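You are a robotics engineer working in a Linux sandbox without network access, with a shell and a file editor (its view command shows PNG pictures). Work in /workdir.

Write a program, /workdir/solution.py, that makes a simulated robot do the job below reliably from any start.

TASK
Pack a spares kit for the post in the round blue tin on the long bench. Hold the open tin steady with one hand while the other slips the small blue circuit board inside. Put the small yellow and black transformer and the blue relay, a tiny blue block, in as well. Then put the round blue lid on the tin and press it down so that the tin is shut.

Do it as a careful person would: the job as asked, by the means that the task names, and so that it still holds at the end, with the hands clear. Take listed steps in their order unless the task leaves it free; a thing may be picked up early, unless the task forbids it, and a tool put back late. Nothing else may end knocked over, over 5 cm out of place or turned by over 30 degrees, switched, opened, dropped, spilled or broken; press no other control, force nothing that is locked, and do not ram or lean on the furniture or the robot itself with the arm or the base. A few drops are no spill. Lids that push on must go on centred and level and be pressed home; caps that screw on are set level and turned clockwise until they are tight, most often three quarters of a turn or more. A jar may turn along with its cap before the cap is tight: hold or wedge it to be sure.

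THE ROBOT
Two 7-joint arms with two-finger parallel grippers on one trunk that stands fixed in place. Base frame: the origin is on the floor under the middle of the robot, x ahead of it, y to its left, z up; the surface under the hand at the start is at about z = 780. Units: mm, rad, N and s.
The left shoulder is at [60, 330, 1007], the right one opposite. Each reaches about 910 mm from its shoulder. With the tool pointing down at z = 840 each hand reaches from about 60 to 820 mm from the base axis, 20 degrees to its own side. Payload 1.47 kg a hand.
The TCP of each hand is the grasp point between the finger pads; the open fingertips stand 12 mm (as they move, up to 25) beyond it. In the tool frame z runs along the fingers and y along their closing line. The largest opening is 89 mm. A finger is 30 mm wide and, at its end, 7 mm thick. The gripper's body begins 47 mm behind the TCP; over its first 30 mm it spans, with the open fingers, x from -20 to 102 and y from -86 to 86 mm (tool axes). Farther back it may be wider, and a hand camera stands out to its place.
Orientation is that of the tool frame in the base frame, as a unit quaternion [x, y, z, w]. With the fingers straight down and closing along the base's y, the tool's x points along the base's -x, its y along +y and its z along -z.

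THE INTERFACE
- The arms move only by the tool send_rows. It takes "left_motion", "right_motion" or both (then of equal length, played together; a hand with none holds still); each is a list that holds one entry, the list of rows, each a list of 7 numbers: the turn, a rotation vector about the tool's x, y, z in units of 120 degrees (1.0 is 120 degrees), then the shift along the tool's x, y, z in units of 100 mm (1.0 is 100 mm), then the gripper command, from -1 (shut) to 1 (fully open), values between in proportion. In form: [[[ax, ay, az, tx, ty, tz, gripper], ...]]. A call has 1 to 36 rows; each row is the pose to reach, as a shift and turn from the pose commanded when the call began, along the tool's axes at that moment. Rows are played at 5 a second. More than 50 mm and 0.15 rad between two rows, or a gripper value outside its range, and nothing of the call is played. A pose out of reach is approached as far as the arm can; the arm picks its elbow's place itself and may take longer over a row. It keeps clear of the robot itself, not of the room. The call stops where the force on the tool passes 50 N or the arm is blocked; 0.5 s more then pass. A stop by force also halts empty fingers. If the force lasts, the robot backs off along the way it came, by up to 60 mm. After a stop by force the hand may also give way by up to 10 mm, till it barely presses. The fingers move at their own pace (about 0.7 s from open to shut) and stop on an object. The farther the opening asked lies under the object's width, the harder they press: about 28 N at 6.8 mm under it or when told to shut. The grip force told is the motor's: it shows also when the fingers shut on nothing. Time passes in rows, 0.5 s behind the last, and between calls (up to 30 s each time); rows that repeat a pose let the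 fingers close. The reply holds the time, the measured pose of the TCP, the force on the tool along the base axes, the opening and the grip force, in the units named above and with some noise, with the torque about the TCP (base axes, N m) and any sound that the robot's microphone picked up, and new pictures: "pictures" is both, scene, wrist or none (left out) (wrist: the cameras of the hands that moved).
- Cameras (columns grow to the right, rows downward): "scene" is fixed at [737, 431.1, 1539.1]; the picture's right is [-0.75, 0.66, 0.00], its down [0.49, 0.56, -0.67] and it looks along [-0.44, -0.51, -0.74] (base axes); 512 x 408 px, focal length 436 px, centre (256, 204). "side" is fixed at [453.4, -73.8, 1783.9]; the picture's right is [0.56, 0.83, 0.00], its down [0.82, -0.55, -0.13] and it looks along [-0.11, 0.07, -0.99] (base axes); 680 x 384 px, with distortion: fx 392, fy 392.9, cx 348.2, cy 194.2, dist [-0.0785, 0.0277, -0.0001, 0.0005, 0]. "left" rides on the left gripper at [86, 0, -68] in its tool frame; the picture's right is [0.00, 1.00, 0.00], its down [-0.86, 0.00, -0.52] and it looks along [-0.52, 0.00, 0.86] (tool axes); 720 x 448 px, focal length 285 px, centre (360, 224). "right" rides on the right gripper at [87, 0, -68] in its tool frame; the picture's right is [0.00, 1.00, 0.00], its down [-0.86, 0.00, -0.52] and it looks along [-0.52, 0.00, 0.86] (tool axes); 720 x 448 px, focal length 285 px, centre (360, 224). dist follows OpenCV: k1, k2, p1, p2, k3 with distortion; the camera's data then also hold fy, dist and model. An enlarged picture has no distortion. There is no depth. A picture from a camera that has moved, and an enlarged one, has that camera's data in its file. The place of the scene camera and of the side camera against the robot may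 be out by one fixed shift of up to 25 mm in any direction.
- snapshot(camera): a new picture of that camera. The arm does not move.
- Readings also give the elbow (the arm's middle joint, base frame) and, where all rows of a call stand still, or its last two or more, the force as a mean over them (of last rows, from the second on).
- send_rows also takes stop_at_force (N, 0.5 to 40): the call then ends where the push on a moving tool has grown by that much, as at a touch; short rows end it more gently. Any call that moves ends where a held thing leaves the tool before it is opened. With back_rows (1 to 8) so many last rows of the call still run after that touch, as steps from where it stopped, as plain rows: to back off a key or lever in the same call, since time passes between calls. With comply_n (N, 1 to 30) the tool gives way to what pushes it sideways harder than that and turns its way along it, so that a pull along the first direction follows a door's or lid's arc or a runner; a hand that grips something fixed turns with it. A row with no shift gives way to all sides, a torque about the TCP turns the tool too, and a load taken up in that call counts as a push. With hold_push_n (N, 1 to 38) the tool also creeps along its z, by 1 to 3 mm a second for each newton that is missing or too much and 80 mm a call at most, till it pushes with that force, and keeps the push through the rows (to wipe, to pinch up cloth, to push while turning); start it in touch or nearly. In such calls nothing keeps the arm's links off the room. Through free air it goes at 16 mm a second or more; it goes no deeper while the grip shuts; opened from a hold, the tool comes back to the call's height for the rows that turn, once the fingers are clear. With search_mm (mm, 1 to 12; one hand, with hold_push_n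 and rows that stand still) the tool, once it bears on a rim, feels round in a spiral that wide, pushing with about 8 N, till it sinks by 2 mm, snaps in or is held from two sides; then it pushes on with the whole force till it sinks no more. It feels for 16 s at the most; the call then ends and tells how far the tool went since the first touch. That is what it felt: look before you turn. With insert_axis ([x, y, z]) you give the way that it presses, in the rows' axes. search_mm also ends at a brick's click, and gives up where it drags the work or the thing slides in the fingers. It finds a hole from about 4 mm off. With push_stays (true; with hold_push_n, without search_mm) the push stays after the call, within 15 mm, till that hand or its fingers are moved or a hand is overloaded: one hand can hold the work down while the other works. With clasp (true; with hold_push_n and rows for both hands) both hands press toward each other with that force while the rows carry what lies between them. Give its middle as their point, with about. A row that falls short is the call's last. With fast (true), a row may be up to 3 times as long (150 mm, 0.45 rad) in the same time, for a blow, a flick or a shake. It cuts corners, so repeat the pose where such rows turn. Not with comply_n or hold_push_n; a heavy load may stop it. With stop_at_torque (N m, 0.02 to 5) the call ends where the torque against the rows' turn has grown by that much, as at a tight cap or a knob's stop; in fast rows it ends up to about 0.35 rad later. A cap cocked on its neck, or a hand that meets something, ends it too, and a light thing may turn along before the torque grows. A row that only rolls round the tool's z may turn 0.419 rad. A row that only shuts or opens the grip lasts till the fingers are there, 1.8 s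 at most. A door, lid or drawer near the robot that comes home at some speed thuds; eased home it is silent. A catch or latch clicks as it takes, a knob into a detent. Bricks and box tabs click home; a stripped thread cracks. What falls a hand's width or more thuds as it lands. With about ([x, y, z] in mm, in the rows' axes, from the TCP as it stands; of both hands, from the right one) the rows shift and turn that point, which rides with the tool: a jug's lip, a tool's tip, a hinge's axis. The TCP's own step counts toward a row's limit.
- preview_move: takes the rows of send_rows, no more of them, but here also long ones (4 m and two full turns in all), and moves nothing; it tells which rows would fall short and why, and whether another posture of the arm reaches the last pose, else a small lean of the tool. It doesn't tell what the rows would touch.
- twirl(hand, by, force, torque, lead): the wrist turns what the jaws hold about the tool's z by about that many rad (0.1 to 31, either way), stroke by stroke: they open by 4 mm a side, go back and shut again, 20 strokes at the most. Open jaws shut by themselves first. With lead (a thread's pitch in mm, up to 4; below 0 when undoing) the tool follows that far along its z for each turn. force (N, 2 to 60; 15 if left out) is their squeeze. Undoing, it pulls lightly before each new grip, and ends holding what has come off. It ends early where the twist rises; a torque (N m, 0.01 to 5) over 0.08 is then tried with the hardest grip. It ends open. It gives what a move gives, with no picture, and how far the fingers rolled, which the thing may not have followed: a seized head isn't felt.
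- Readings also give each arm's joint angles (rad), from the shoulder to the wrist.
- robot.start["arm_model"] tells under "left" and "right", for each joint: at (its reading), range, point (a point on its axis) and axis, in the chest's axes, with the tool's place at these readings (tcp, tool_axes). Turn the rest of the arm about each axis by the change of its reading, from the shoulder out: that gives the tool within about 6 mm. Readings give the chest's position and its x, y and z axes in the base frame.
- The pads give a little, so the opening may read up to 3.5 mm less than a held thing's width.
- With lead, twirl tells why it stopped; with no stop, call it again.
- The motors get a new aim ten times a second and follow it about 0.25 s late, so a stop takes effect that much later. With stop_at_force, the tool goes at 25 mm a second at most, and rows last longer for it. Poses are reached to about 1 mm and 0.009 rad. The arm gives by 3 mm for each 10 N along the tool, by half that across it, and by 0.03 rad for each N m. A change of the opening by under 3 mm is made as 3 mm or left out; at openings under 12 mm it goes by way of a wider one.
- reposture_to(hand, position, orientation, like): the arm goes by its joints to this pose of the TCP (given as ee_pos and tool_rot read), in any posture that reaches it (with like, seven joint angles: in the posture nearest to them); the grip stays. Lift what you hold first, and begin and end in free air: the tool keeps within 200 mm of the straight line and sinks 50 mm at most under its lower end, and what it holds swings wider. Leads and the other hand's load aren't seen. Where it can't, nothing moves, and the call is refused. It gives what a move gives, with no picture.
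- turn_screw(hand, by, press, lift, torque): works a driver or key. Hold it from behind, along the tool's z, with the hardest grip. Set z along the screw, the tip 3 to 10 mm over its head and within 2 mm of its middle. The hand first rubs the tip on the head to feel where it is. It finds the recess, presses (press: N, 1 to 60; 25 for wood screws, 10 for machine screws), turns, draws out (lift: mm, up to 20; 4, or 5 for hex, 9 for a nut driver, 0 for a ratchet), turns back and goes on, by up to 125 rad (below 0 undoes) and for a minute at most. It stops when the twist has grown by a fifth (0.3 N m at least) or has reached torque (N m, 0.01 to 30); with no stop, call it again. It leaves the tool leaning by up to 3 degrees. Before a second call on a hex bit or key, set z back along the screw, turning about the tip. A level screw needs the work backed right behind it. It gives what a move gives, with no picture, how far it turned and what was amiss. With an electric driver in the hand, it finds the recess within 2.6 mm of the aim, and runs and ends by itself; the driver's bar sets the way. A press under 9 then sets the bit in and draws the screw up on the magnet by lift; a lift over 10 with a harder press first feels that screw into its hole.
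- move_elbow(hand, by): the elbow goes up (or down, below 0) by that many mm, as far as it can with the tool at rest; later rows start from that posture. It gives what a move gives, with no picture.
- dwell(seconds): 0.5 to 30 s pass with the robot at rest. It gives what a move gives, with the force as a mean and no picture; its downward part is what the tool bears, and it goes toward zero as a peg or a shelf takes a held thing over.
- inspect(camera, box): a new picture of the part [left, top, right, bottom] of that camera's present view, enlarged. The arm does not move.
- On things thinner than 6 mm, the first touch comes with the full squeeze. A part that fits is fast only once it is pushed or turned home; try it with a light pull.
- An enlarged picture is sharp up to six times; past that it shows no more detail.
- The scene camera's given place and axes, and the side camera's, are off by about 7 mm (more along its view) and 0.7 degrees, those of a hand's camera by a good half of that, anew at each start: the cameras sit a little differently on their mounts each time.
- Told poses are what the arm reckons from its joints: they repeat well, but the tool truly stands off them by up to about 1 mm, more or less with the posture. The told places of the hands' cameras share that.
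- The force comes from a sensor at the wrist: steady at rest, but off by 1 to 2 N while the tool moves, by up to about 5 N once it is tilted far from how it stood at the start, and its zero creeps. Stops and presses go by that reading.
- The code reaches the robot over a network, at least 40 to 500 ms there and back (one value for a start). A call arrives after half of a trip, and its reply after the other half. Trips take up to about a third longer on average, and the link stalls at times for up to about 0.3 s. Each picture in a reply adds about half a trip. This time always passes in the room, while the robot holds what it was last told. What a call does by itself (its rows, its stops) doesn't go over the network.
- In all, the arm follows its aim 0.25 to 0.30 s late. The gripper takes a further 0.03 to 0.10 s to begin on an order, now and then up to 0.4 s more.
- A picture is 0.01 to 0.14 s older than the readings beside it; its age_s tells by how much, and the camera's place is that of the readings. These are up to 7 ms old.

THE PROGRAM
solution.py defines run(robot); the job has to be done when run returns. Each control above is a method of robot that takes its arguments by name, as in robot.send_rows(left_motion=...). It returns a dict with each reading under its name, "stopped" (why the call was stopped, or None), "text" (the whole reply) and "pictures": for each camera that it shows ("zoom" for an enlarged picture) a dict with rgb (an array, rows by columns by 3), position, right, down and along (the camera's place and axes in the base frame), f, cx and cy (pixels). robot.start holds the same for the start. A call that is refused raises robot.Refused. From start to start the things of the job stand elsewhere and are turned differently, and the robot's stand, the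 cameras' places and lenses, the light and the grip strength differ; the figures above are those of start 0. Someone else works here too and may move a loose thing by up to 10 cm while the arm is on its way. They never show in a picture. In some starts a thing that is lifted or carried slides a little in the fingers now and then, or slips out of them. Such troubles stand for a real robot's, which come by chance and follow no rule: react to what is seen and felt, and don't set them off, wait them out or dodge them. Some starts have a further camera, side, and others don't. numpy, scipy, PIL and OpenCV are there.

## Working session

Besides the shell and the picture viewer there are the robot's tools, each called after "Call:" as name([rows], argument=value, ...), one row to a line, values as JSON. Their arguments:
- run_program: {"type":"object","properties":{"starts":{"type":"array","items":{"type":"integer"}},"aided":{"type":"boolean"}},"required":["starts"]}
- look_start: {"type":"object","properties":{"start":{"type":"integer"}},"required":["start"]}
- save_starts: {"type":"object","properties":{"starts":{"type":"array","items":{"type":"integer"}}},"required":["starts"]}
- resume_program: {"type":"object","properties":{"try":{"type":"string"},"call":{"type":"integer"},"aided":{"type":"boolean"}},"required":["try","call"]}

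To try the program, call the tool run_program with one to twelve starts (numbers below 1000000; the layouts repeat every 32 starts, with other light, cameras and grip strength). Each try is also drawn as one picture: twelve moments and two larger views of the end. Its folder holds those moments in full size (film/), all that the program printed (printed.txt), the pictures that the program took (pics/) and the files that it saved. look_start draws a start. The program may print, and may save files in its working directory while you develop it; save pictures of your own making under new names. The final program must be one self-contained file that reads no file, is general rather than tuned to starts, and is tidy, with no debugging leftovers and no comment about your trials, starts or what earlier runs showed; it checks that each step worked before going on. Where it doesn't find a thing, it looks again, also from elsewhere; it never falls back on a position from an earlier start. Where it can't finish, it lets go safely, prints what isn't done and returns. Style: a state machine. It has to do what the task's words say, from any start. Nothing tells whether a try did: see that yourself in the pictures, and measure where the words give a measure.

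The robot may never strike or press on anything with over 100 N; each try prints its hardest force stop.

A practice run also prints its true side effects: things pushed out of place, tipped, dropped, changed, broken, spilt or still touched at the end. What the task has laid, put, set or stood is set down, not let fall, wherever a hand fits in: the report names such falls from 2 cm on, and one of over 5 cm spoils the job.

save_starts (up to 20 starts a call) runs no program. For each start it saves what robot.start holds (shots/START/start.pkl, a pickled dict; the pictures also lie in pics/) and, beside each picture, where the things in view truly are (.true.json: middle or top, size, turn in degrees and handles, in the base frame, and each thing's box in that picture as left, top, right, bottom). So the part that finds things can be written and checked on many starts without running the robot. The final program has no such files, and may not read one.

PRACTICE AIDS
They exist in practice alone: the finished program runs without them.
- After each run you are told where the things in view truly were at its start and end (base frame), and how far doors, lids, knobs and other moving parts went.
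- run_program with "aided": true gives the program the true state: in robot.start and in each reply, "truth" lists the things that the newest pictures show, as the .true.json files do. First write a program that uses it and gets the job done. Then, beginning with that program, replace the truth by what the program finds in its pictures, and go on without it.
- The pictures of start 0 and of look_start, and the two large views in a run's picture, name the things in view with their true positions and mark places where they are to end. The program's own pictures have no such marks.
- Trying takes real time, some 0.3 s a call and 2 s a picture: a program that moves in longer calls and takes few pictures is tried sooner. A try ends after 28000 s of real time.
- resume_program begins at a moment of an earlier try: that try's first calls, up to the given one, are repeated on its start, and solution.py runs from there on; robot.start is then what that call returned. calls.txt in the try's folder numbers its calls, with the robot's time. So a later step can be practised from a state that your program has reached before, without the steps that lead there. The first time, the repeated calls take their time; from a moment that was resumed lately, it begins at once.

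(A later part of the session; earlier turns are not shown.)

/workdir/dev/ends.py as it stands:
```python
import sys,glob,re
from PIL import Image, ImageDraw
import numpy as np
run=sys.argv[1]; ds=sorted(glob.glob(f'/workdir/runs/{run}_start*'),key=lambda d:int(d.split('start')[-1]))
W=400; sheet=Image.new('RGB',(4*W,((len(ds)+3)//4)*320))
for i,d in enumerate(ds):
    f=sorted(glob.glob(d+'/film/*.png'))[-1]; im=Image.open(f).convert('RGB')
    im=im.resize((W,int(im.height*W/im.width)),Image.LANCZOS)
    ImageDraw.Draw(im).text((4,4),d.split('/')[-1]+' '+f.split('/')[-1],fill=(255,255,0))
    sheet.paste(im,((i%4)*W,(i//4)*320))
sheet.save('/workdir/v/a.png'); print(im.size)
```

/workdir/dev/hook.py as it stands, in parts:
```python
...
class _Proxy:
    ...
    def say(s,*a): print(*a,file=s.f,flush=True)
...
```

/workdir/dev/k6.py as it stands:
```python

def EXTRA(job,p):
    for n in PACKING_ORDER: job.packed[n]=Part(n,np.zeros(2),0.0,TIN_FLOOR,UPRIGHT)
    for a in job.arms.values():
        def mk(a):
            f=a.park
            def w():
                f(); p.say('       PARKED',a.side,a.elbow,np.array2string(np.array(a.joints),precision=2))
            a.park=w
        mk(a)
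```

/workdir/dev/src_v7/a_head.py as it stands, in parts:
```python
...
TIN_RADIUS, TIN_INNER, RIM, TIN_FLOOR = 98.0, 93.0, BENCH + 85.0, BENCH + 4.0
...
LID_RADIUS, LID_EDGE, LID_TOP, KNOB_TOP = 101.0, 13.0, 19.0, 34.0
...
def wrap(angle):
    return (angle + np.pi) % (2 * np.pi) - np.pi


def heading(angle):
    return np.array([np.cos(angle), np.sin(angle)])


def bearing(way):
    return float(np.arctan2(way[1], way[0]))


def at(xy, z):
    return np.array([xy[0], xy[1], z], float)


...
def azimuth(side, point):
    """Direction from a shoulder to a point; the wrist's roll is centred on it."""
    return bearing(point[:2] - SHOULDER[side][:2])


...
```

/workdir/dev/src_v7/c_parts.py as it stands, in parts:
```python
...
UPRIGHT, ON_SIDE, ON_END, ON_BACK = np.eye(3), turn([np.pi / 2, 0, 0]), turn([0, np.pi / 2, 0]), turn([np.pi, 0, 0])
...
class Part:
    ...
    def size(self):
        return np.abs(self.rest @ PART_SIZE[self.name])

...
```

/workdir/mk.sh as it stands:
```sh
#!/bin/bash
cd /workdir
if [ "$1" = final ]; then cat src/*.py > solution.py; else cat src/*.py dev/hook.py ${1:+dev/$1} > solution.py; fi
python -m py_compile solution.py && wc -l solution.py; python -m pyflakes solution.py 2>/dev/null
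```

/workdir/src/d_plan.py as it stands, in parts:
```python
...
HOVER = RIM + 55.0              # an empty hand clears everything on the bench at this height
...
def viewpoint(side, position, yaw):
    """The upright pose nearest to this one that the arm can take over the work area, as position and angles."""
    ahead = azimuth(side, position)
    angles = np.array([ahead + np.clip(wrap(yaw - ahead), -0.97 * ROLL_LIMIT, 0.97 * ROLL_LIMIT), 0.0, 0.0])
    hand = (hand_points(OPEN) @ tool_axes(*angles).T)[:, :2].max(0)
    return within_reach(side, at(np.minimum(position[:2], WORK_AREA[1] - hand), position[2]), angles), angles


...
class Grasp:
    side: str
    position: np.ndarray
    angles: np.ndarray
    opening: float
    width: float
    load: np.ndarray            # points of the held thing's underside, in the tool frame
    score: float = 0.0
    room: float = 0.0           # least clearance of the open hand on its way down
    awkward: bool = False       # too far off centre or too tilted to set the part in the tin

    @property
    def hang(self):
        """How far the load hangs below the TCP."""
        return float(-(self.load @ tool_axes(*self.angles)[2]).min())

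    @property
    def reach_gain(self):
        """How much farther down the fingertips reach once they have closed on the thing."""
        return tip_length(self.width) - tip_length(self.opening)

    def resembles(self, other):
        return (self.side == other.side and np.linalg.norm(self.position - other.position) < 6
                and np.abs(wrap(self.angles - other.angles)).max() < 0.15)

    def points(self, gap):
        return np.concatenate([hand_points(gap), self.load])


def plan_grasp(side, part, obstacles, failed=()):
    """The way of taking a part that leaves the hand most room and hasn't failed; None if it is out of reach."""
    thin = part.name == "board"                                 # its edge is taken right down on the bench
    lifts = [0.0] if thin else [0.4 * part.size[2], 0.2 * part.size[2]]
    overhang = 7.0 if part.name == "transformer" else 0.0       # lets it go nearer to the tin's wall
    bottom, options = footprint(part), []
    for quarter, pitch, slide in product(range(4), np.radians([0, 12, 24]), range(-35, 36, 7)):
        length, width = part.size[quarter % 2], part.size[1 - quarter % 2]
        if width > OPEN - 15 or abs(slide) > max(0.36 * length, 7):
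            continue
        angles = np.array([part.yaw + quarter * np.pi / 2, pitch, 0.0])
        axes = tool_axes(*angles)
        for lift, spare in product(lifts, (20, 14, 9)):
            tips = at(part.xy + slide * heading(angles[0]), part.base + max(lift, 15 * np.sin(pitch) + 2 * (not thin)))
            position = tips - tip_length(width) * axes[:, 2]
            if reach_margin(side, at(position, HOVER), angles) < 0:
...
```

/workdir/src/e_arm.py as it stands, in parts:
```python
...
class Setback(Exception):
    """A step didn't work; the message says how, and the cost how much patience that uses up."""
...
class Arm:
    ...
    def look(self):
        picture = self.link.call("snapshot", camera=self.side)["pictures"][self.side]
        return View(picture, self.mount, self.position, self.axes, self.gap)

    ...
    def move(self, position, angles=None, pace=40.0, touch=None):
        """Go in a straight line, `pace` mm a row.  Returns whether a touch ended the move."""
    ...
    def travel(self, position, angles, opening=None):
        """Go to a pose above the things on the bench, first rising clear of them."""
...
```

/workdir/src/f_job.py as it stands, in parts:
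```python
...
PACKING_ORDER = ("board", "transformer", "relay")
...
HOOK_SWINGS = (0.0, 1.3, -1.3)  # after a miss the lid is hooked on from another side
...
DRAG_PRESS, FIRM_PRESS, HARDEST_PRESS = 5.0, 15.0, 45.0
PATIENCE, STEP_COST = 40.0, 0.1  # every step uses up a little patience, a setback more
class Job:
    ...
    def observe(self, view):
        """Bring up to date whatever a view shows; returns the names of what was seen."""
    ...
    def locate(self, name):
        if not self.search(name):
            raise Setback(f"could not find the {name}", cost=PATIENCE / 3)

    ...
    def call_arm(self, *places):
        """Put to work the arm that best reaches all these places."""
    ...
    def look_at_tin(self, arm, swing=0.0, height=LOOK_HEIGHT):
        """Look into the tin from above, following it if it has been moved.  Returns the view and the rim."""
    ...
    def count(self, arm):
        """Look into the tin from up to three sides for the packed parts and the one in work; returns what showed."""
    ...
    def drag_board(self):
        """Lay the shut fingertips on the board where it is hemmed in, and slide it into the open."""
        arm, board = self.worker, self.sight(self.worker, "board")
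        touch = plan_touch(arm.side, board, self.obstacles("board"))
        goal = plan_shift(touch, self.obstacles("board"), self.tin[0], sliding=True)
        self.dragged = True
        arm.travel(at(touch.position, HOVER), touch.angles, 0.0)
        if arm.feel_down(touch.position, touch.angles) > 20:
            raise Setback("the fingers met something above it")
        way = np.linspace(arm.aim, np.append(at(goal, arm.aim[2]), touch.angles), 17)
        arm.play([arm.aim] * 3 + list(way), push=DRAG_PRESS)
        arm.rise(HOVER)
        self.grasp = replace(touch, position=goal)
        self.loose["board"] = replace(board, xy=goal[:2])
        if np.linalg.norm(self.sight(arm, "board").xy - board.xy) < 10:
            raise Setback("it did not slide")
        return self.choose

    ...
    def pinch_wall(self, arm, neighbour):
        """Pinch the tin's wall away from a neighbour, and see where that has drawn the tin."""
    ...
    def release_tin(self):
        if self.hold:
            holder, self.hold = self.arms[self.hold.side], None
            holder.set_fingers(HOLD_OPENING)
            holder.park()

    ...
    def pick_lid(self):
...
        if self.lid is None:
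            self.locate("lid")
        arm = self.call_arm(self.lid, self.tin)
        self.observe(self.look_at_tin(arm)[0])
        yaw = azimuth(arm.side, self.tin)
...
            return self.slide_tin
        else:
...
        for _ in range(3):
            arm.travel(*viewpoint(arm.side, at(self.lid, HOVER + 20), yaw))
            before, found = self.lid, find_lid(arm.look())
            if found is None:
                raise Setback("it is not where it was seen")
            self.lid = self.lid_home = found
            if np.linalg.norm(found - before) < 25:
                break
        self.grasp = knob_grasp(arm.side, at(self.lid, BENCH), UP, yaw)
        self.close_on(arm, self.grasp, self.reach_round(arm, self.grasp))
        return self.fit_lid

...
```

```bash
cd /workdir && cp dev/src_v7/d_plan.py src/d_plan.py && python - <<'EOF'
def sub(p,a,b):
    s=open(p).read(); assert s.count(a)==1,(p,a,s.count(a)); open(p,'w').write(s.replace(a,b))
f='src/f_job.py'
sub(f,'self.tin[0], farthest=120, sliding=True)','self.tin[0], sliding=True)')
sub(f,'LID_ROOM = 12.0                 # what the lid needs beside it to go on\n',
      'FLANK_ROOM, HOOK_ROOM = 3.0, 14.0   # what the lid needs at its flanks, and in line with the hooking\n')
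s=open(f).read()
i=s.index('    def lid_room(self, arm):'); j=s.index('        for _ in range(3):\n            arm.travel(*viewpoint(arm.side, at(self.lid, HOVER + 20), yaw))')
s=s[:i]+'''    @property
    def lid_room(self):
        """How much room the pot, which is taller than the tin, leaves beside the lid."""
        pot = self.loose.get("pot")
        return np.linalg.norm(pot.xy - self.tin) - pot.size[0] / 2 - LID_RADIUS if pot else np.inf

    def slide_tin(self):
        """Draw the tin by its wall away from the pot, no farther than the lid needs."""
        arm = self.worker
        self.pinch_wall(arm, "pot")
        away = at(heading(bearing(self.tin - self.loose["pot"].xy)), 0)
        arm.move(self.hold.position + max(HOOK_ROOM + 3 - self.lid_room, 0.0) * away, pace=4.0, touch=12.0)
        self.release_tin()
        self.observe(self.look_at_tin(arm)[0])
        if self.lid_room < FLANK_ROOM:
            raise Setback("the tin is still too near the pot")
        self.lid_misses = 0
        return self.pick_lid

    def pick_lid(self):
        """Take the lid by its knob, with the hand turned the way that it is to be hooked on."""
        if self.lid is None:
            self.locate("lid")
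        arm = self.call_arm(self.lid, self.tin)
        self.observe(self.look_at_tin(arm)[0])
        yaw = azimuth(arm.side, self.tin)
        if self.lid_room > HOOK_ROOM:
            yaw += HOOK_SWINGS[self.lid_misses % len(HOOK_SWINGS)]
        elif self.lid_room < FLANK_ROOM or self.lid_misses:
            return self.slide_tin
        else:
            yaw += wrap(2 * (bearing(self.loose["pot"].xy - self.tin) - yaw)) / 2      # the pot on the lid's flank
'''+s[j:]
open(f,'w').write(s)
EOF
grep -n SHOULDER_ROOM src/d_plan.py; diff dev/src_v7/f_job.py src/f_job.py; ./mk.sh k6.py
```

```text
7:SHOULDER_ROOM = 155.0           # and how near the wrist can come to the other shoulder's
21:               or np.linalg.norm((wrist + SHOULDER[side] - SHOULDER[OTHER[side]])[:2]) < SHOULDER_ROOM)
12a13,14
> HOOK_SWINGS = (0.0, 1.3, -1.3)  # after a miss the lid is hooked on from another side
> FLANK_ROOM, HOOK_ROOM = 3.0, 14.0   # what the lid needs at its flanks, and in line with the hooking
35a38
>         self.lid_misses = 0
329,330c332,336
<         """Pinch the tin's wall with the free hand, and see where that has drawn the tin."""
<         arm = self.arms[OTHER[self.grasp.side]]
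---
>         self.pinch_wall(self.arms[OTHER[self.grasp.side]], "board")
>         return self.pick_part
> 
>     def pinch_wall(self, arm, neighbour):
>         """Pinch the tin's wall away from a neighbour, and see where that has drawn the tin."""
333c339
<         hold = plan_hold(arm.side, self.tin, self.obstacles("tin"), self.loose["board"].xy)
---
>         hold = plan_hold(arm.side, self.tin, self.obstacles("tin"), self.loose[neighbour].xy)
342d347
<         return self.pick_part
469a475,493
>     @property
>     def lid_room(self):
>         """How much room the pot, which is taller than the tin, leaves beside the lid."""
>         pot = self.loose.get("pot")
>         return np.linalg.norm(pot.xy - self.tin) - pot.size[0] / 2 - LID_RADIUS if pot else np.inf
> 
>     def slide_tin(self):
>         """Draw the tin by its wall away from the pot, no farther than the lid needs."""
>         arm = self.worker
>         self.pinch_wall(arm, "pot")
>         away = at(heading(bearing(self.tin - self.loose["pot"].xy)), 0)
>         arm.move(self.hold.position + max(HOOK_ROOM + 3 - self.lid_room, 0.0) * away, pace=4.0, touch=12.0)
>         self.release_tin()
>         self.observe(self.look_at_tin(arm)[0])
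>         if self.lid_room < FLANK_ROOM:
>             raise Setback("the tin is still too near the pot")
>         self.lid_misses = 0
>         return self.pick_lid
> 
470a495
>         """Take the lid by its knob, with the hand turned the way that it is to be hooked on."""
474c499
<         self.look_at_tin(arm)
---
>         self.observe(self.look_at_tin(arm)[0])
475a501,506
>         if self.lid_room > HOOK_ROOM:
>             yaw += HOOK_SWINGS[self.lid_misses % len(HOOK_SWINGS)]
>         elif self.lid_room < FLANK_ROOM or self.lid_misses:
>             return self.slide_tin
>         else:
>             yaw += wrap(2 * (bearing(self.loose["pot"].xy - self.tin) - yaw)) / 2      # the pot on the lid's flank
520a552
>             self.lid_misses += 1
1700 solution.py
```

Call:
resume_program(try="041_start40011", call=122, aided=true)

```text
start 40011: the program ran to its end; ended at 359 s after 72 calls; force stops 0; side effects: none; picture: runs/050_start40011/film.png
truly, at the start (base frame, mm): timing board middle [604.0, -41.0, 786.0], turned -142.0 degrees; biscuit tin middle [377.0, -146.0, 822.0], turned -112.0 degrees; transformer middle [643.0, 93.0, 795.0], turned 90.0 degrees; relay middle [574.0, -165.0, 790.0], turned 124.0 degrees; yellow pot middle [400.0, -340.0, 830.0], turned 180.0 degrees; lid middle [400.0, 150.0, 797.0], turned 180.0 degrees
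truly, at the end (base frame, mm): timing board middle [367.0, -173.0, 790.0], turned 69.0 degrees; biscuit tin middle [358.0, -201.0, 822.0], turned -112.0 degrees; transformer middle [342.0, -250.0, 799.0], turned -110.0 degrees; relay middle [407.0, -215.0, 794.0], turned 163.0 degrees; yellow pot middle [400.0, -340.0, 830.0], turned 180.0 degrees; lid middle [359.0, -201.0, 869.0], turned -180.0 degrees; power board middle [540.0, -630.0, 813.0], turned -87.0 degrees
The kit is packed and the tin is shut.
```

Call:
resume_program(try="044_start201", call=129, aided=true)

```text
start 201: the program ran to its end; ended at 407 s after 75 calls; force stops 0; side effects: none; picture: runs/051_start201/film.png
truly, at the start (base frame, mm): timing board middle [622.0, 91.0, 786.0], turned 46.0 degrees; biscuit tin middle [353.0, -37.0, 822.0], turned 10.0 degrees; transformer middle [642.0, -115.0, 795.0], turned 53.0 degrees; relay middle [578.0, -202.0, 790.0], turned 139.0 degrees; yellow pot middle [400.0, -240.0, 830.0], turned 180.0 degrees; lid middle [400.0, 250.0, 797.0], turned 180.0 degrees
truly, at the end (base frame, mm): timing board middle [435.0, -69.0, 790.0], turned 49.0 degrees; biscuit tin middle [416.0, -92.0, 822.0], turned 13.0 degrees; transformer middle [380.0, -126.0, 799.0], turned 44.0 degrees; relay middle [373.0, -60.0, 794.0], turned 144.0 degrees; yellow pot middle [400.0, -240.0, 830.0], turned 180.0 degrees; power board middle [540.0, -530.0, 813.0], turned -87.0 degrees; timing board middle [430.0, -710.0, 806.0], turned -85.0 degrees
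The kit is packed and the tin is shut.
```

```bash
cd /workdir && cat > dev/k8.py <<'EOF'

def EXTRA(job,p):
    for n in PACKING_ORDER: job.packed[n]=Part(n,np.zeros(2),0.0,TIN_FLOOR,UPRIGHT)
    f=job.pick_lid; done=[]
    def shove():
        if not done:
            done.append(1); arm=job.arms['left']
            job.pinch_wall(arm,'pot'); arm.look()
            tin=np.array(p.T['biscuit tin']['centre'][:2]); pot=np.array(p.T['yellow pot']['centre'][:2]); d=np.linalg.norm(pot-tin)
            arm.move(job.hold.position+at((pot-tin)/d*(d-136.0),0),pace=3.0,touch=12.0); job.release_tin(); p.say('       SHOVED',d-136)
        return f()
    shove.__name__='pick_lid'; job.pick_lid=shove
EOF
./mk.sh k8.py
```

```text
1702 solution.py
```

Call:
resume_program(try="041_start40011", call=122, aided=true)

```text
start 40011: the program ran to its end; ended at 398 s after 91 calls; force stops 0; side effects: none; picture: runs/052_start40011/film.png
truly, at the start (base frame, mm): timing board middle [604.0, -41.0, 786.0], turned -142.0 degrees; biscuit tin middle [377.0, -146.0, 822.0], turned -112.0 degrees; transformer middle [643.0, 93.0, 795.0], turned 90.0 degrees; relay middle [574.0, -165.0, 790.0], turned 124.0 degrees; yellow pot middle [400.0, -340.0, 830.0], turned 180.0 degrees; lid middle [400.0, 150.0, 797.0], turned 180.0 degrees
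truly, at the end (base frame, mm): timing board middle [367.0, -180.0, 790.0], turned 68.0 degrees; biscuit tin middle [359.0, -208.0, 822.0], turned -113.0 degrees; transformer middle [342.0, -257.0, 799.0], turned -111.0 degrees; relay middle [407.0, -224.0, 794.0], turned 162.0 degrees; yellow pot middle [398.0, -342.0, 830.0], turned -177.0 degrees; lid middle [359.0, -208.0, 869.0], turned -180.0 degrees; power board middle [540.0, -630.0, 813.0], turned -87.0 degrees
The kit is packed and the tin is shut.
```

Call:
resume_program(try="044_start201", call=129, aided=true)

```text
start 201: the program ran to its end; ended at 465 s after 109 calls; force stops 0; side effects: none; picture: runs/053_start201/film.png
truly, at the start (base frame, mm): timing board middle [622.0, 91.0, 786.0], turned 46.0 degrees; biscuit tin middle [353.0, -37.0, 822.0], turned 10.0 degrees; transformer middle [642.0, -115.0, 795.0], turned 53.0 degrees; relay middle [578.0, -202.0, 790.0], turned 139.0 degrees; yellow pot middle [400.0, -240.0, 830.0], turned 180.0 degrees; lid middle [400.0, 250.0, 797.0], turned 180.0 degrees
truly, at the end (base frame, mm): timing board middle [440.0, -61.0, 790.0], turned 53.0 degrees; biscuit tin middle [422.0, -81.0, 822.0], turned 16.0 degrees; transformer middle [388.0, -122.0, 799.0], turned 48.0 degrees; relay middle [377.0, -55.0, 794.0], turned 146.0 degrees; yellow pot middle [400.0, -240.0, 830.0], turned 180.0 degrees; power board middle [540.0, -530.0, 813.0], turned -87.0 degrees; timing board middle [430.0, -710.0, 806.0], turned -85.0 degrees
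The kit is packed and the tin is shut.
```

```bash
cd /workdir && for r in 052_start40011 053_start201; do echo $r; awk '/SHOVED/{c=1} c' runs/$r/dbg.txt | sed -E "s/.*\('biscuit', (\[[^]]*\]), ([-0-9.]+).*/      TIN \1 \2/" | grep -E "==|SETBACK|SHOVED|TIN|find_part pot|snap |stopped" | uniq | cut -c1-130; done
```

```text
052_start40011
       SHOVED 9.065502446308727
== pick_lid lid
      TIN [362.0, -208.0, 822.0] -113.0
       find_part pot [ 400.9 -348.5] yaw38 m0.54 size[ 76.  76. 100.]
      TIN [362.0, -208.0, 822.0] -113.0
== fit_lid lid
      TIN [362.0, -208.0, 822.0] -113.0
 69 363.6 send_ r n13 f4.0 p[ 359.1 -210.1  898.5] a[106.1   0.5  -0.1] F[-0.3 -0.4  0.7] g21.1   stopped in row 8 (right hand): t
 70 365.3 send_ r n3 fNone p[ 359.1 -210.1  898.5] a[106.1   0.5  -0.1] F[ 0.1 -0.1  0.2] g44.8  snap 
== press_lid lid
 76 375.7 send_ r n13 f3.0 p[ 358.4 -208.8  910.4] a[22.  -0.  -0.2] F[ 0.8 -0.2  0.2] g0.0   stopped in row 7 (right hand): the f
== check_lid lid
      TIN [359.0, -208.0, 822.0] -113.0
== finish lid
053_start201
       SHOVED 16.069063257455497
== pick_lid lid
      TIN [416.0, -105.0, 822.0] 18.0
       find_part pot [ 398.9 -241.4] yaw349 m0.40 size[ 76.  76. 100.]
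== slide_tin lid
      TIN [416.0, -105.0, 822.0] 18.0
       find_part pot [ 398.2 -240.7] yaw46 m0.51 size[ 76.  76. 100.]
      TIN [415.0, -103.0, 822.0] 17.0
      TIN [417.0, -83.0, 822.0] 16.0
       find_part pot [ 398.4 -241.8] yaw6 m0.58 size[ 76.  76. 100.]
== pick_lid lid
      TIN [417.0, -83.0, 822.0] 16.0
       find_part pot [ 398.9 -242.4] yaw40 m0.47 size[ 76.  76. 100.]
      TIN [417.0, -83.0, 822.0] 16.0
== fit_lid lid
      TIN [417.0, -83.0, 822.0] 16.0
 80 417.1 send_ l n13 f4.0 p[421.6 -81.9 899.6] a[-49.4   0.1  -0.5] F[-0.5  1.2  0.5] g21.1   stopped in row 7 (left hand): the f
== press_lid lid
 87 427.7 send_ l n13 f3.0 p[420.7 -81.3 910.3] a[-48.9  -0.    0. ] F[-0.1  1.1  0.5] g0.0   stopped in row 8 (left hand): the fo
 89 430.2 send_ l n2 fNone p[420.8 -81.4 910.2] a[-48.9   0.1   0. ] F[-2.1  3.5  6.8] g0.0  snap 
== check_lid lid
      TIN [422.0, -81.0, 822.0] 16.0
== finish lid
```

```bash
cd /workdir && ./mk.sh final; awk 'length>120' solution.py | wc -l; grep -n -i -E "truth|debug|open\(" solution.py; rm -rf dev/src_v8; cp -r src dev/src_v8; python dev/ends.py 041
```

```text
1631 solution.py
0
(400, 250)
```

View /workdir/v/a.png

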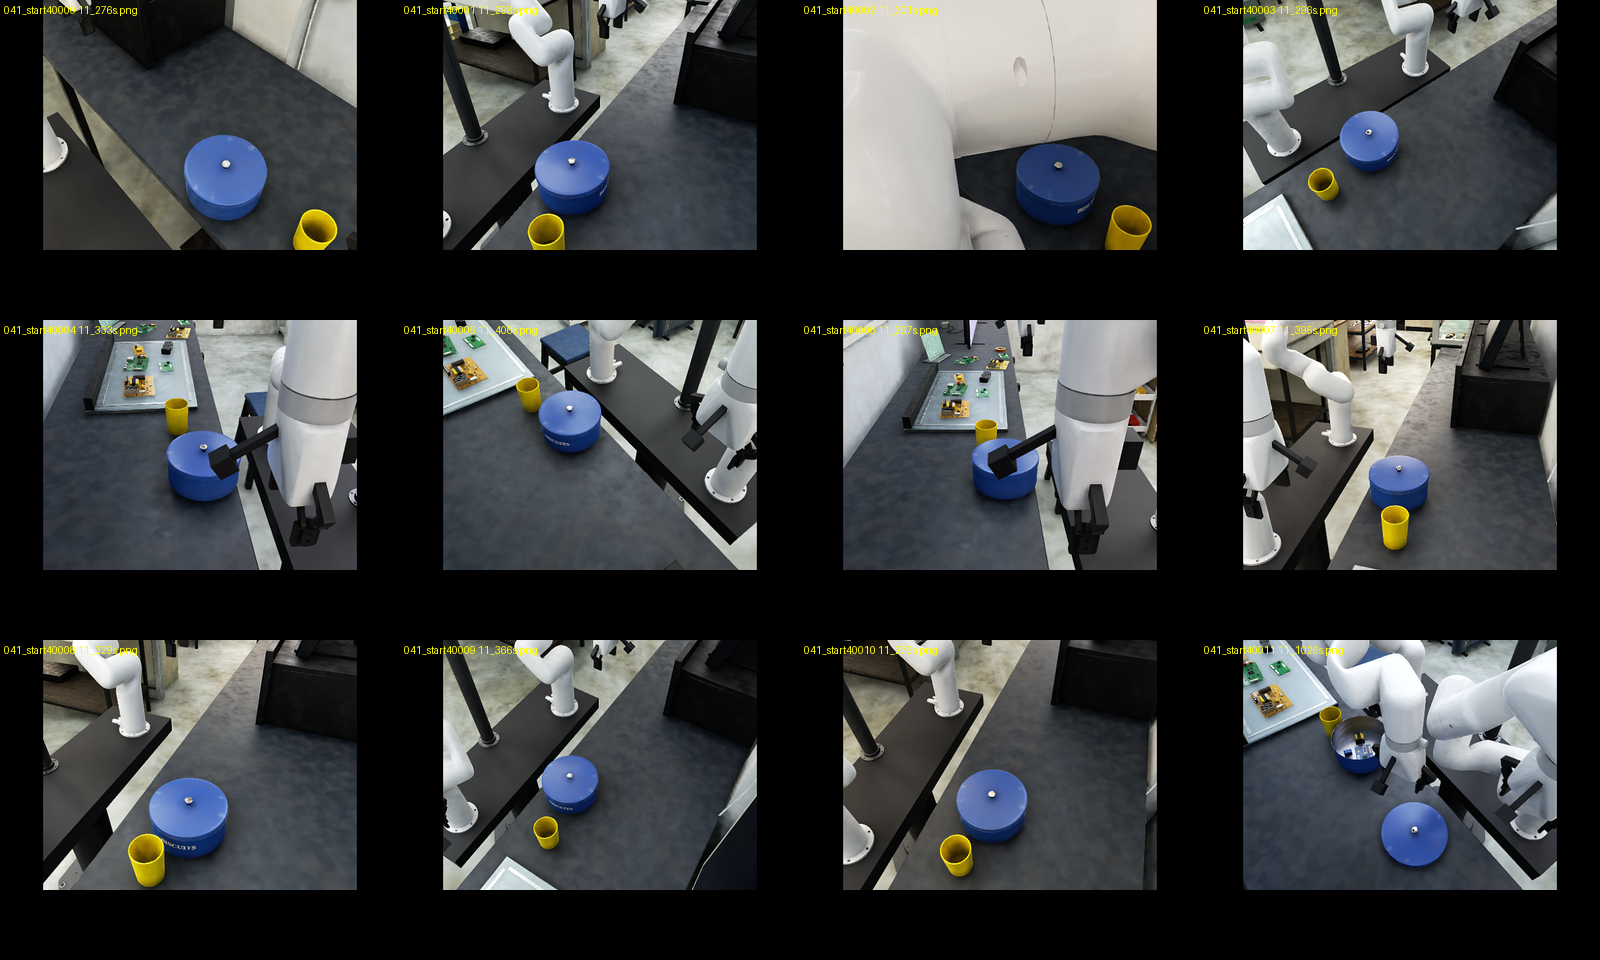

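Call:
run_program(starts=[50028,50029,50030,50031,50032,50033,50034,50035,50036,50037,50038,50039])

```text
start 50028: the program ran to its end; ended at 283 s after 150 calls; force stops 0; side effects: none; picture: runs/054_start50028/film.png
truly, at the start (base frame, mm): timing board middle [627.0, -70.0, 786.0], turned -43.0 degrees; biscuit tin middle [344.0, -67.0, 822.0], turned -18.0 degrees; transformer middle [589.0, 79.0, 795.0], turned -54.0 degrees; relay middle [514.0, -59.0, 790.0], turned -13.0 degrees; yellow pot middle [400.0, -240.0, 830.0], turned 180.0 degrees; lid middle [400.0, 250.0, 797.0], turned 180.0 degrees; power board middle [540.0, -530.0, 813.0], turned -87.0 degrees
truly, at the end (base frame, mm): timing board middle [354.0, -41.0, 790.0], turned 75.0 degrees; biscuit tin middle [347.0, -68.0, 822.0], turned -17.0 degrees; transformer middle [333.0, -117.0, 799.0], turned 75.0 degrees; relay middle [300.0, -53.0, 794.0], turned -18.0 degrees; yellow pot middle [400.0, -240.0, 830.0], turned 180.0 degrees; power board middle [540.0, -530.0, 813.0], turned -87.0 degrees; timing board middle [430.0, -710.0, 806.0], turned -85.0 degrees
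The kit is packed and the tin is shut.

start 50029: the program ran to its end; ended at 330 s after 153 calls; force stops 0; side effects: none; picture: runs/054_start50029/film.png
truly, at the start (base frame, mm): timing board middle [622.0, -203.0, 786.0], turned 10.0 degrees; biscuit tin middle [355.0, -46.0, 822.0], turned 149.0 degrees; transformer middle [545.0, 119.0, 795.0], turned 26.0 degrees; relay middle [556.0, -125.0, 790.0], turned 94.0 degrees; yellow pot middle [400.0, -240.0, 830.0], turned 180.0 degrees; lid middle [400.0, 250.0, 797.0], turned 180.0 degrees
truly, at the end (base frame, mm): timing board middle [366.0, -71.0, 790.0], turned -86.0 degrees; biscuit tin middle [362.0, -45.0, 822.0], turned 150.0 degrees; transformer middle [355.0, 10.0, 799.0], turned -82.0 degrees; relay middle [314.0, -47.0, 794.0], turned 4.0 degrees; yellow pot middle [400.0, -240.0, 830.0], turned 180.0 degrees; power board middle [540.0, -530.0, 813.0], turned -87.0 degrees; timing board middle [430.0, -710.0, 806.0], turned -85.0 degrees
The kit is packed and the tin is shut.

start 50030: the program ran to its end; ended at 347 s after 188 calls; force stops 0; side effects: none; picture: runs/054_start50030/film.png
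truly, at the start (base frame, mm): timing board middle [554.0, -100.0, 786.0], turned 102.0 degrees; biscuit tin middle [359.0, -42.0, 822.0], turned 171.0 degrees; transformer middle [520.0, 73.0, 795.0], turned 109.0 degrees; relay middle [460.0, -219.0, 790.0], turned 6.0 degrees; lid middle [350.0, 200.0, 797.0], turned 180.0 degrees; yellow pot middle [350.0, -290.0, 830.0], turned 180.0 degrees
truly, at the end (base frame, mm): timing board middle [373.0, -68.0, 790.0], turned -87.0 degrees; biscuit tin middle [372.0, -40.0, 822.0], turned 176.0 degrees; transformer middle [373.0, 10.0, 799.0], turned 89.0 degrees; relay middle [323.0, -43.0, 794.0], turned 3.0 degrees; yellow pot middle [350.0, -290.0, 830.0], turned 180.0 degrees; power board middle [490.0, -580.0, 813.0], turned -87.0 degrees; timing board middle [380.0, -760.0, 806.0], turned -85.0 degrees; lid middle [372.0, -41.0, 869.0], turned 180.0 degrees
place_part (board): it slipped out of the fingers
The kit is packed and the tin is shut.

start 50031: the program ran to its end; ended at 282 s after 151 calls; force stops 0; side effects: none; picture: runs/054_start50031/film.png
truly, at the start (base frame, mm): timing board middle [626.0, -60.0, 786.0], turned 167.0 degrees; biscuit tin middle [376.0, -112.0, 822.0], turned 107.0 degrees; transformer middle [548.0, 41.0, 795.0], turned -21.0 degrees; relay middle [569.0, -266.0, 790.0], turned -120.0 degrees; lid middle [400.0, 150.0, 797.0], turned 180.0 degrees; yellow pot middle [400.0, -340.0, 830.0], turned 180.0 degrees
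truly, at the end (base frame, mm): timing board middle [387.0, -84.0, 790.0], turned -106.0 degrees; biscuit tin middle [379.0, -111.0, 822.0], turned 108.0 degrees; transformer middle [368.0, -162.0, 799.0], turned 75.0 degrees; relay middle [426.0, -123.0, 794.0], turned 164.0 degrees; yellow pot middle [400.0, -340.0, 830.0], turned 180.0 degrees; power board middle [540.0, -630.0, 813.0], turned -87.0 degrees
The kit is packed and the tin is shut.

start 50032: the program ran to its end; ended at 349 s after 187 calls; force stops 0; side effects: none; picture: runs/054_start50032/film.png
truly, at the start (base frame, mm): timing board middle [553.0, -192.0, 786.0], turned -79.0 degrees; biscuit tin middle [305.0, -48.0, 822.0], turned 172.0 degrees; transformer middle [554.0, 36.0, 795.0], turned 104.0 degrees; relay middle [454.0, -76.0, 790.0], turned 78.0 degrees; yellow pot middle [350.0, -290.0, 830.0], turned 180.0 degrees; lid middle [350.0, 200.0, 797.0], turned 180.0 degrees
truly, at the end (base frame, mm): timing board middle [313.0, -72.0, 790.0], turned 89.0 degrees; biscuit tin middle [316.0, -42.0, 822.0], turned 176.0 degrees; transformer middle [312.0, 9.0, 799.0], turned 94.0 degrees; relay middle [361.0, -24.0, 794.0], turned 109.0 degrees; yellow pot middle [350.0, -290.0, 830.0], turned 180.0 degrees; timing board middle [380.0, -760.0, 806.0], turned -85.0 degrees; lid middle [315.0, -42.0, 869.0], turned -180.0 degrees
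pick_part (board): the fingers did not close on it
The kit is packed and the tin is shut.

start 50033: the program ran to its end; ended at 288 s after 159 calls; force stops 0; side effects: none; picture: runs/054_start50033/film.png
truly, at the start (base frame, mm): timing board middle [628.0, -125.0, 786.0], turned 137.0 degrees; biscuit tin middle [354.0, -137.0, 822.0], turned 81.0 degrees; transformer middle [631.0, 20.0, 795.0], turned -19.0 degrees; relay middle [622.0, -286.0, 790.0], turned -139.0 degrees; yellow pot middle [400.0, -340.0, 830.0], turned 180.0 degrees; lid middle [400.0, 150.0, 797.0], turned 180.0 degrees
truly, at the end (base frame, mm): timing board middle [355.0, -164.0, 790.0], turned 84.0 degrees; biscuit tin middle [359.0, -135.0, 822.0], turned 81.0 degrees; transformer middle [363.0, -88.0, 799.0], turned -98.0 degrees; relay middle [305.0, -130.0, 794.0], turned 173.0 degrees; yellow pot middle [400.0, -340.0, 830.0], turned 180.0 degrees; lid middle [358.0, -136.0, 869.0], turned 180.0 degrees; power board middle [540.0, -630.0, 813.0], turned -87.0 degrees
The kit is packed and the tin is shut.

start 50034: the program ran to its end; ended at 330 s after 158 calls; force stops 0; side effects: none; picture: runs/054_start50034/film.png
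truly, at the start (base frame, mm): timing board middle [624.0, 101.0, 786.0], turned 69.0 degrees; biscuit tin middle [380.0, -30.0, 822.0], turned 180.0 degrees; transformer middle [533.0, 84.0, 795.0], turned 14.0 degrees; relay middle [519.0, -114.0, 790.0], turned 104.0 degrees; yellow pot middle [400.0, -240.0, 830.0], turned 180.0 degrees; lid middle [400.0, 250.0, 797.0], turned 180.0 degrees
truly, at the end (base frame, mm): timing board middle [399.0, -6.0, 790.0], turned -109.0 degrees; biscuit tin middle [388.0, -33.0, 822.0], turned 177.0 degrees; transformer middle [371.0, -81.0, 799.0], turned 71.0 degrees; relay middle [341.0, -26.0, 794.0], turned -8.0 degrees; yellow pot middle [400.0, -240.0, 830.0], turned 180.0 degrees; power board middle [540.0, -530.0, 813.0], turned -87.0 degrees; lid middle [388.0, -33.0, 868.0], turned -180.0 degrees
The kit is packed and the tin is shut.

start 50035: the program ran to its end; ended at 293 s after 163 calls; force stops 0; side effects: none; picture: runs/054_start50035/film.png
truly, at the start (base frame, mm): timing board middle [678.0, 11.0, 786.0], turned 55.0 degrees; biscuit tin middle [475.0, -64.0, 822.0], turned -19.0 degrees; transformer middle [598.0, 190.0, 795.0], turned 86.0 degrees; relay middle [649.0, -92.0, 790.0], turned -40.0 degrees; yellow pot middle [450.0, -240.0, 830.0], turned 180.0 degrees; lid middle [450.0, 250.0, 797.0], turned 180.0 degrees
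truly, at the end (base frame, mm): timing board middle [496.0, -38.0, 790.0], turned 67.0 degrees; biscuit tin middle [483.0, -64.0, 822.0], turned -21.0 degrees; transformer middle [462.0, -114.0, 799.0], turned -114.0 degrees; relay middle [437.0, -50.0, 794.0], turned -18.0 degrees; yellow pot middle [450.0, -240.0, 830.0], turned 180.0 degrees; timing board middle [480.0, -710.0, 806.0], turned -85.0 degrees; power board middle [590.0, -530.0, 813.0], turned -87.0 degrees
The kit is packed and the tin is shut.

start 50036: the program ran to its end; ended at 294 s after 150 calls; force stops 0; side effects: none; picture: runs/054_start50036/film.png
truly, at the start (base frame, mm): timing board middle [602.0, -42.0, 786.0], turned 122.0 degrees; biscuit tin middle [361.0, -48.0, 822.0], turned -66.0 degrees; transformer middle [649.0, 163.0, 795.0], turned 75.0 degrees; relay middle [644.0, -155.0, 790.0], turned 59.0 degrees; yellow pot middle [400.0, -240.0, 830.0], turned 180.0 degrees; lid middle [400.0, 250.0, 797.0], turned 180.0 degrees
truly, at the end (base frame, mm): timing board middle [370.0, -20.0, 790.0], turned -102.0 degrees; biscuit tin middle [365.0, -47.0, 822.0], turned -66.0 degrees; transformer middle [355.0, -101.0, 799.0], turned -102.0 degrees; relay middle [420.0, -54.0, 794.0], turned -7.0 degrees; yellow pot middle [400.0, -240.0, 830.0], turned 180.0 degrees; power board middle [540.0, -530.0, 813.0], turned -87.0 degrees; timing board middle [430.0, -710.0, 806.0], turned -85.0 degrees
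The kit is packed and the tin is shut.

start 50037: the program ran to its end; ended at 457 s after 242 calls; force stops 0; side effects: none; picture: runs/054_start50037/film.png
truly, at the start (base frame, mm): timing board middle [604.0, -45.0, 786.0], turned 137.0 degrees; biscuit tin middle [386.0, -5.0, 822.0], turned -153.0 degrees; transformer middle [543.0, 165.0, 795.0], turned -105.0 degrees; relay middle [615.0, -172.0, 790.0], turned 77.0 degrees; yellow pot middle [400.0, -240.0, 830.0], turned 180.0 degrees; lid middle [400.0, 250.0, 797.0], turned 180.0 degrees
truly, at the end (base frame, mm): timing board middle [392.0, -24.0, 790.0], turned 96.0 degrees; biscuit tin middle [388.0, 5.0, 822.0], turned -154.0 degrees; transformer middle [385.0, 54.0, 799.0], turned -85.0 degrees; relay middle [340.0, 2.0, 794.0], turned 6.0 degrees; yellow pot middle [400.0, -240.0, 830.0], turned 180.0 degrees; power board middle [540.0, -530.0, 813.0], turned -87.0 degrees; lid middle [388.0, 4.0, 869.0], turned 180.0 degrees
place_part (board): it slipped out of the fingers
place_part (board): it slipped out of the fingers
place_part (board): it slipped out of the fingers
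The kit is packed and the tin is shut.

start 50038: the program ran to its end; ended at 279 s after 148 calls; force stops 0; side effects: none; picture: runs/054_start50038/film.png
truly, at the start (base frame, mm): timing board middle [592.0, 32.0, 786.0], turned -66.0 degrees; biscuit tin middle [302.0, -96.0, 822.0], turned 69.0 degrees; transformer middle [589.0, 142.0, 795.0], turned -41.0 degrees; relay middle [480.0, -71.0, 790.0], turned 123.0 degrees; yellow pot middle [350.0, -290.0, 830.0], turned 180.0 degrees; lid middle [350.0, 200.0, 797.0], turned 180.0 degrees
truly, at the end (base frame, mm): timing board middle [317.0, -72.0, 790.0], turned 69.0 degrees; biscuit tin middle [307.0, -97.0, 822.0], turned 69.0 degrees; transformer middle [289.0, -147.0, 799.0], turned 69.0 degrees; relay middle [256.0, -78.0, 794.0], turned 159.0 degrees; yellow pot middle [350.0, -290.0, 830.0], turned 180.0 degrees; power board middle [490.0, -580.0, 813.0], turned -87.0 degrees; timing board middle [380.0, -760.0, 806.0], turned -85.0 degrees
The kit is packed and the tin is shut.

start 50039: the program ran to its end; ended at 272 s after 151 calls; force stops 0; side effects: none; picture: runs/054_start50039/film.png
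truly, at the start (base frame, mm): timing board middle [656.0, -128.0, 786.0], turned -36.0 degrees; biscuit tin middle [418.0, -46.0, 822.0], turned -101.0 degrees; transformer middle [619.0, 20.0, 795.0], turned 77.0 degrees; relay middle [562.0, 91.0, 790.0], turned 60.0 degrees; yellow pot middle [450.0, -240.0, 830.0], turned 180.0 degrees; lid middle [450.0, 250.0, 797.0], turned 180.0 degrees
truly, at the end (base frame, mm): timing board middle [419.0, -75.0, 790.0], turned -92.0 degrees; biscuit tin middle [418.0, -45.0, 822.0], turned -103.0 degrees; transformer middle [421.0, 6.0, 799.0], turned -92.0 degrees; relay middle [371.0, -44.0, 794.0], turned -1.0 degrees; yellow pot middle [450.0, -240.0, 830.0], turned 180.0 degrees; timing board middle [480.0, -710.0, 806.0], turned -85.0 degrees; power board middle [590.0, -530.0, 813.0], turned -87.0 degrees
The kit is packed and the tin is shut.
```

```bash
cd /workdir && python dev/ends.py 054 2>&1 | tail -30; md5sum solution.py; wc -l solution.py
```

```text
(400, 250)
6640014df927ee8094db9a85b2e611f3  solution.py
1631 solution.py
```

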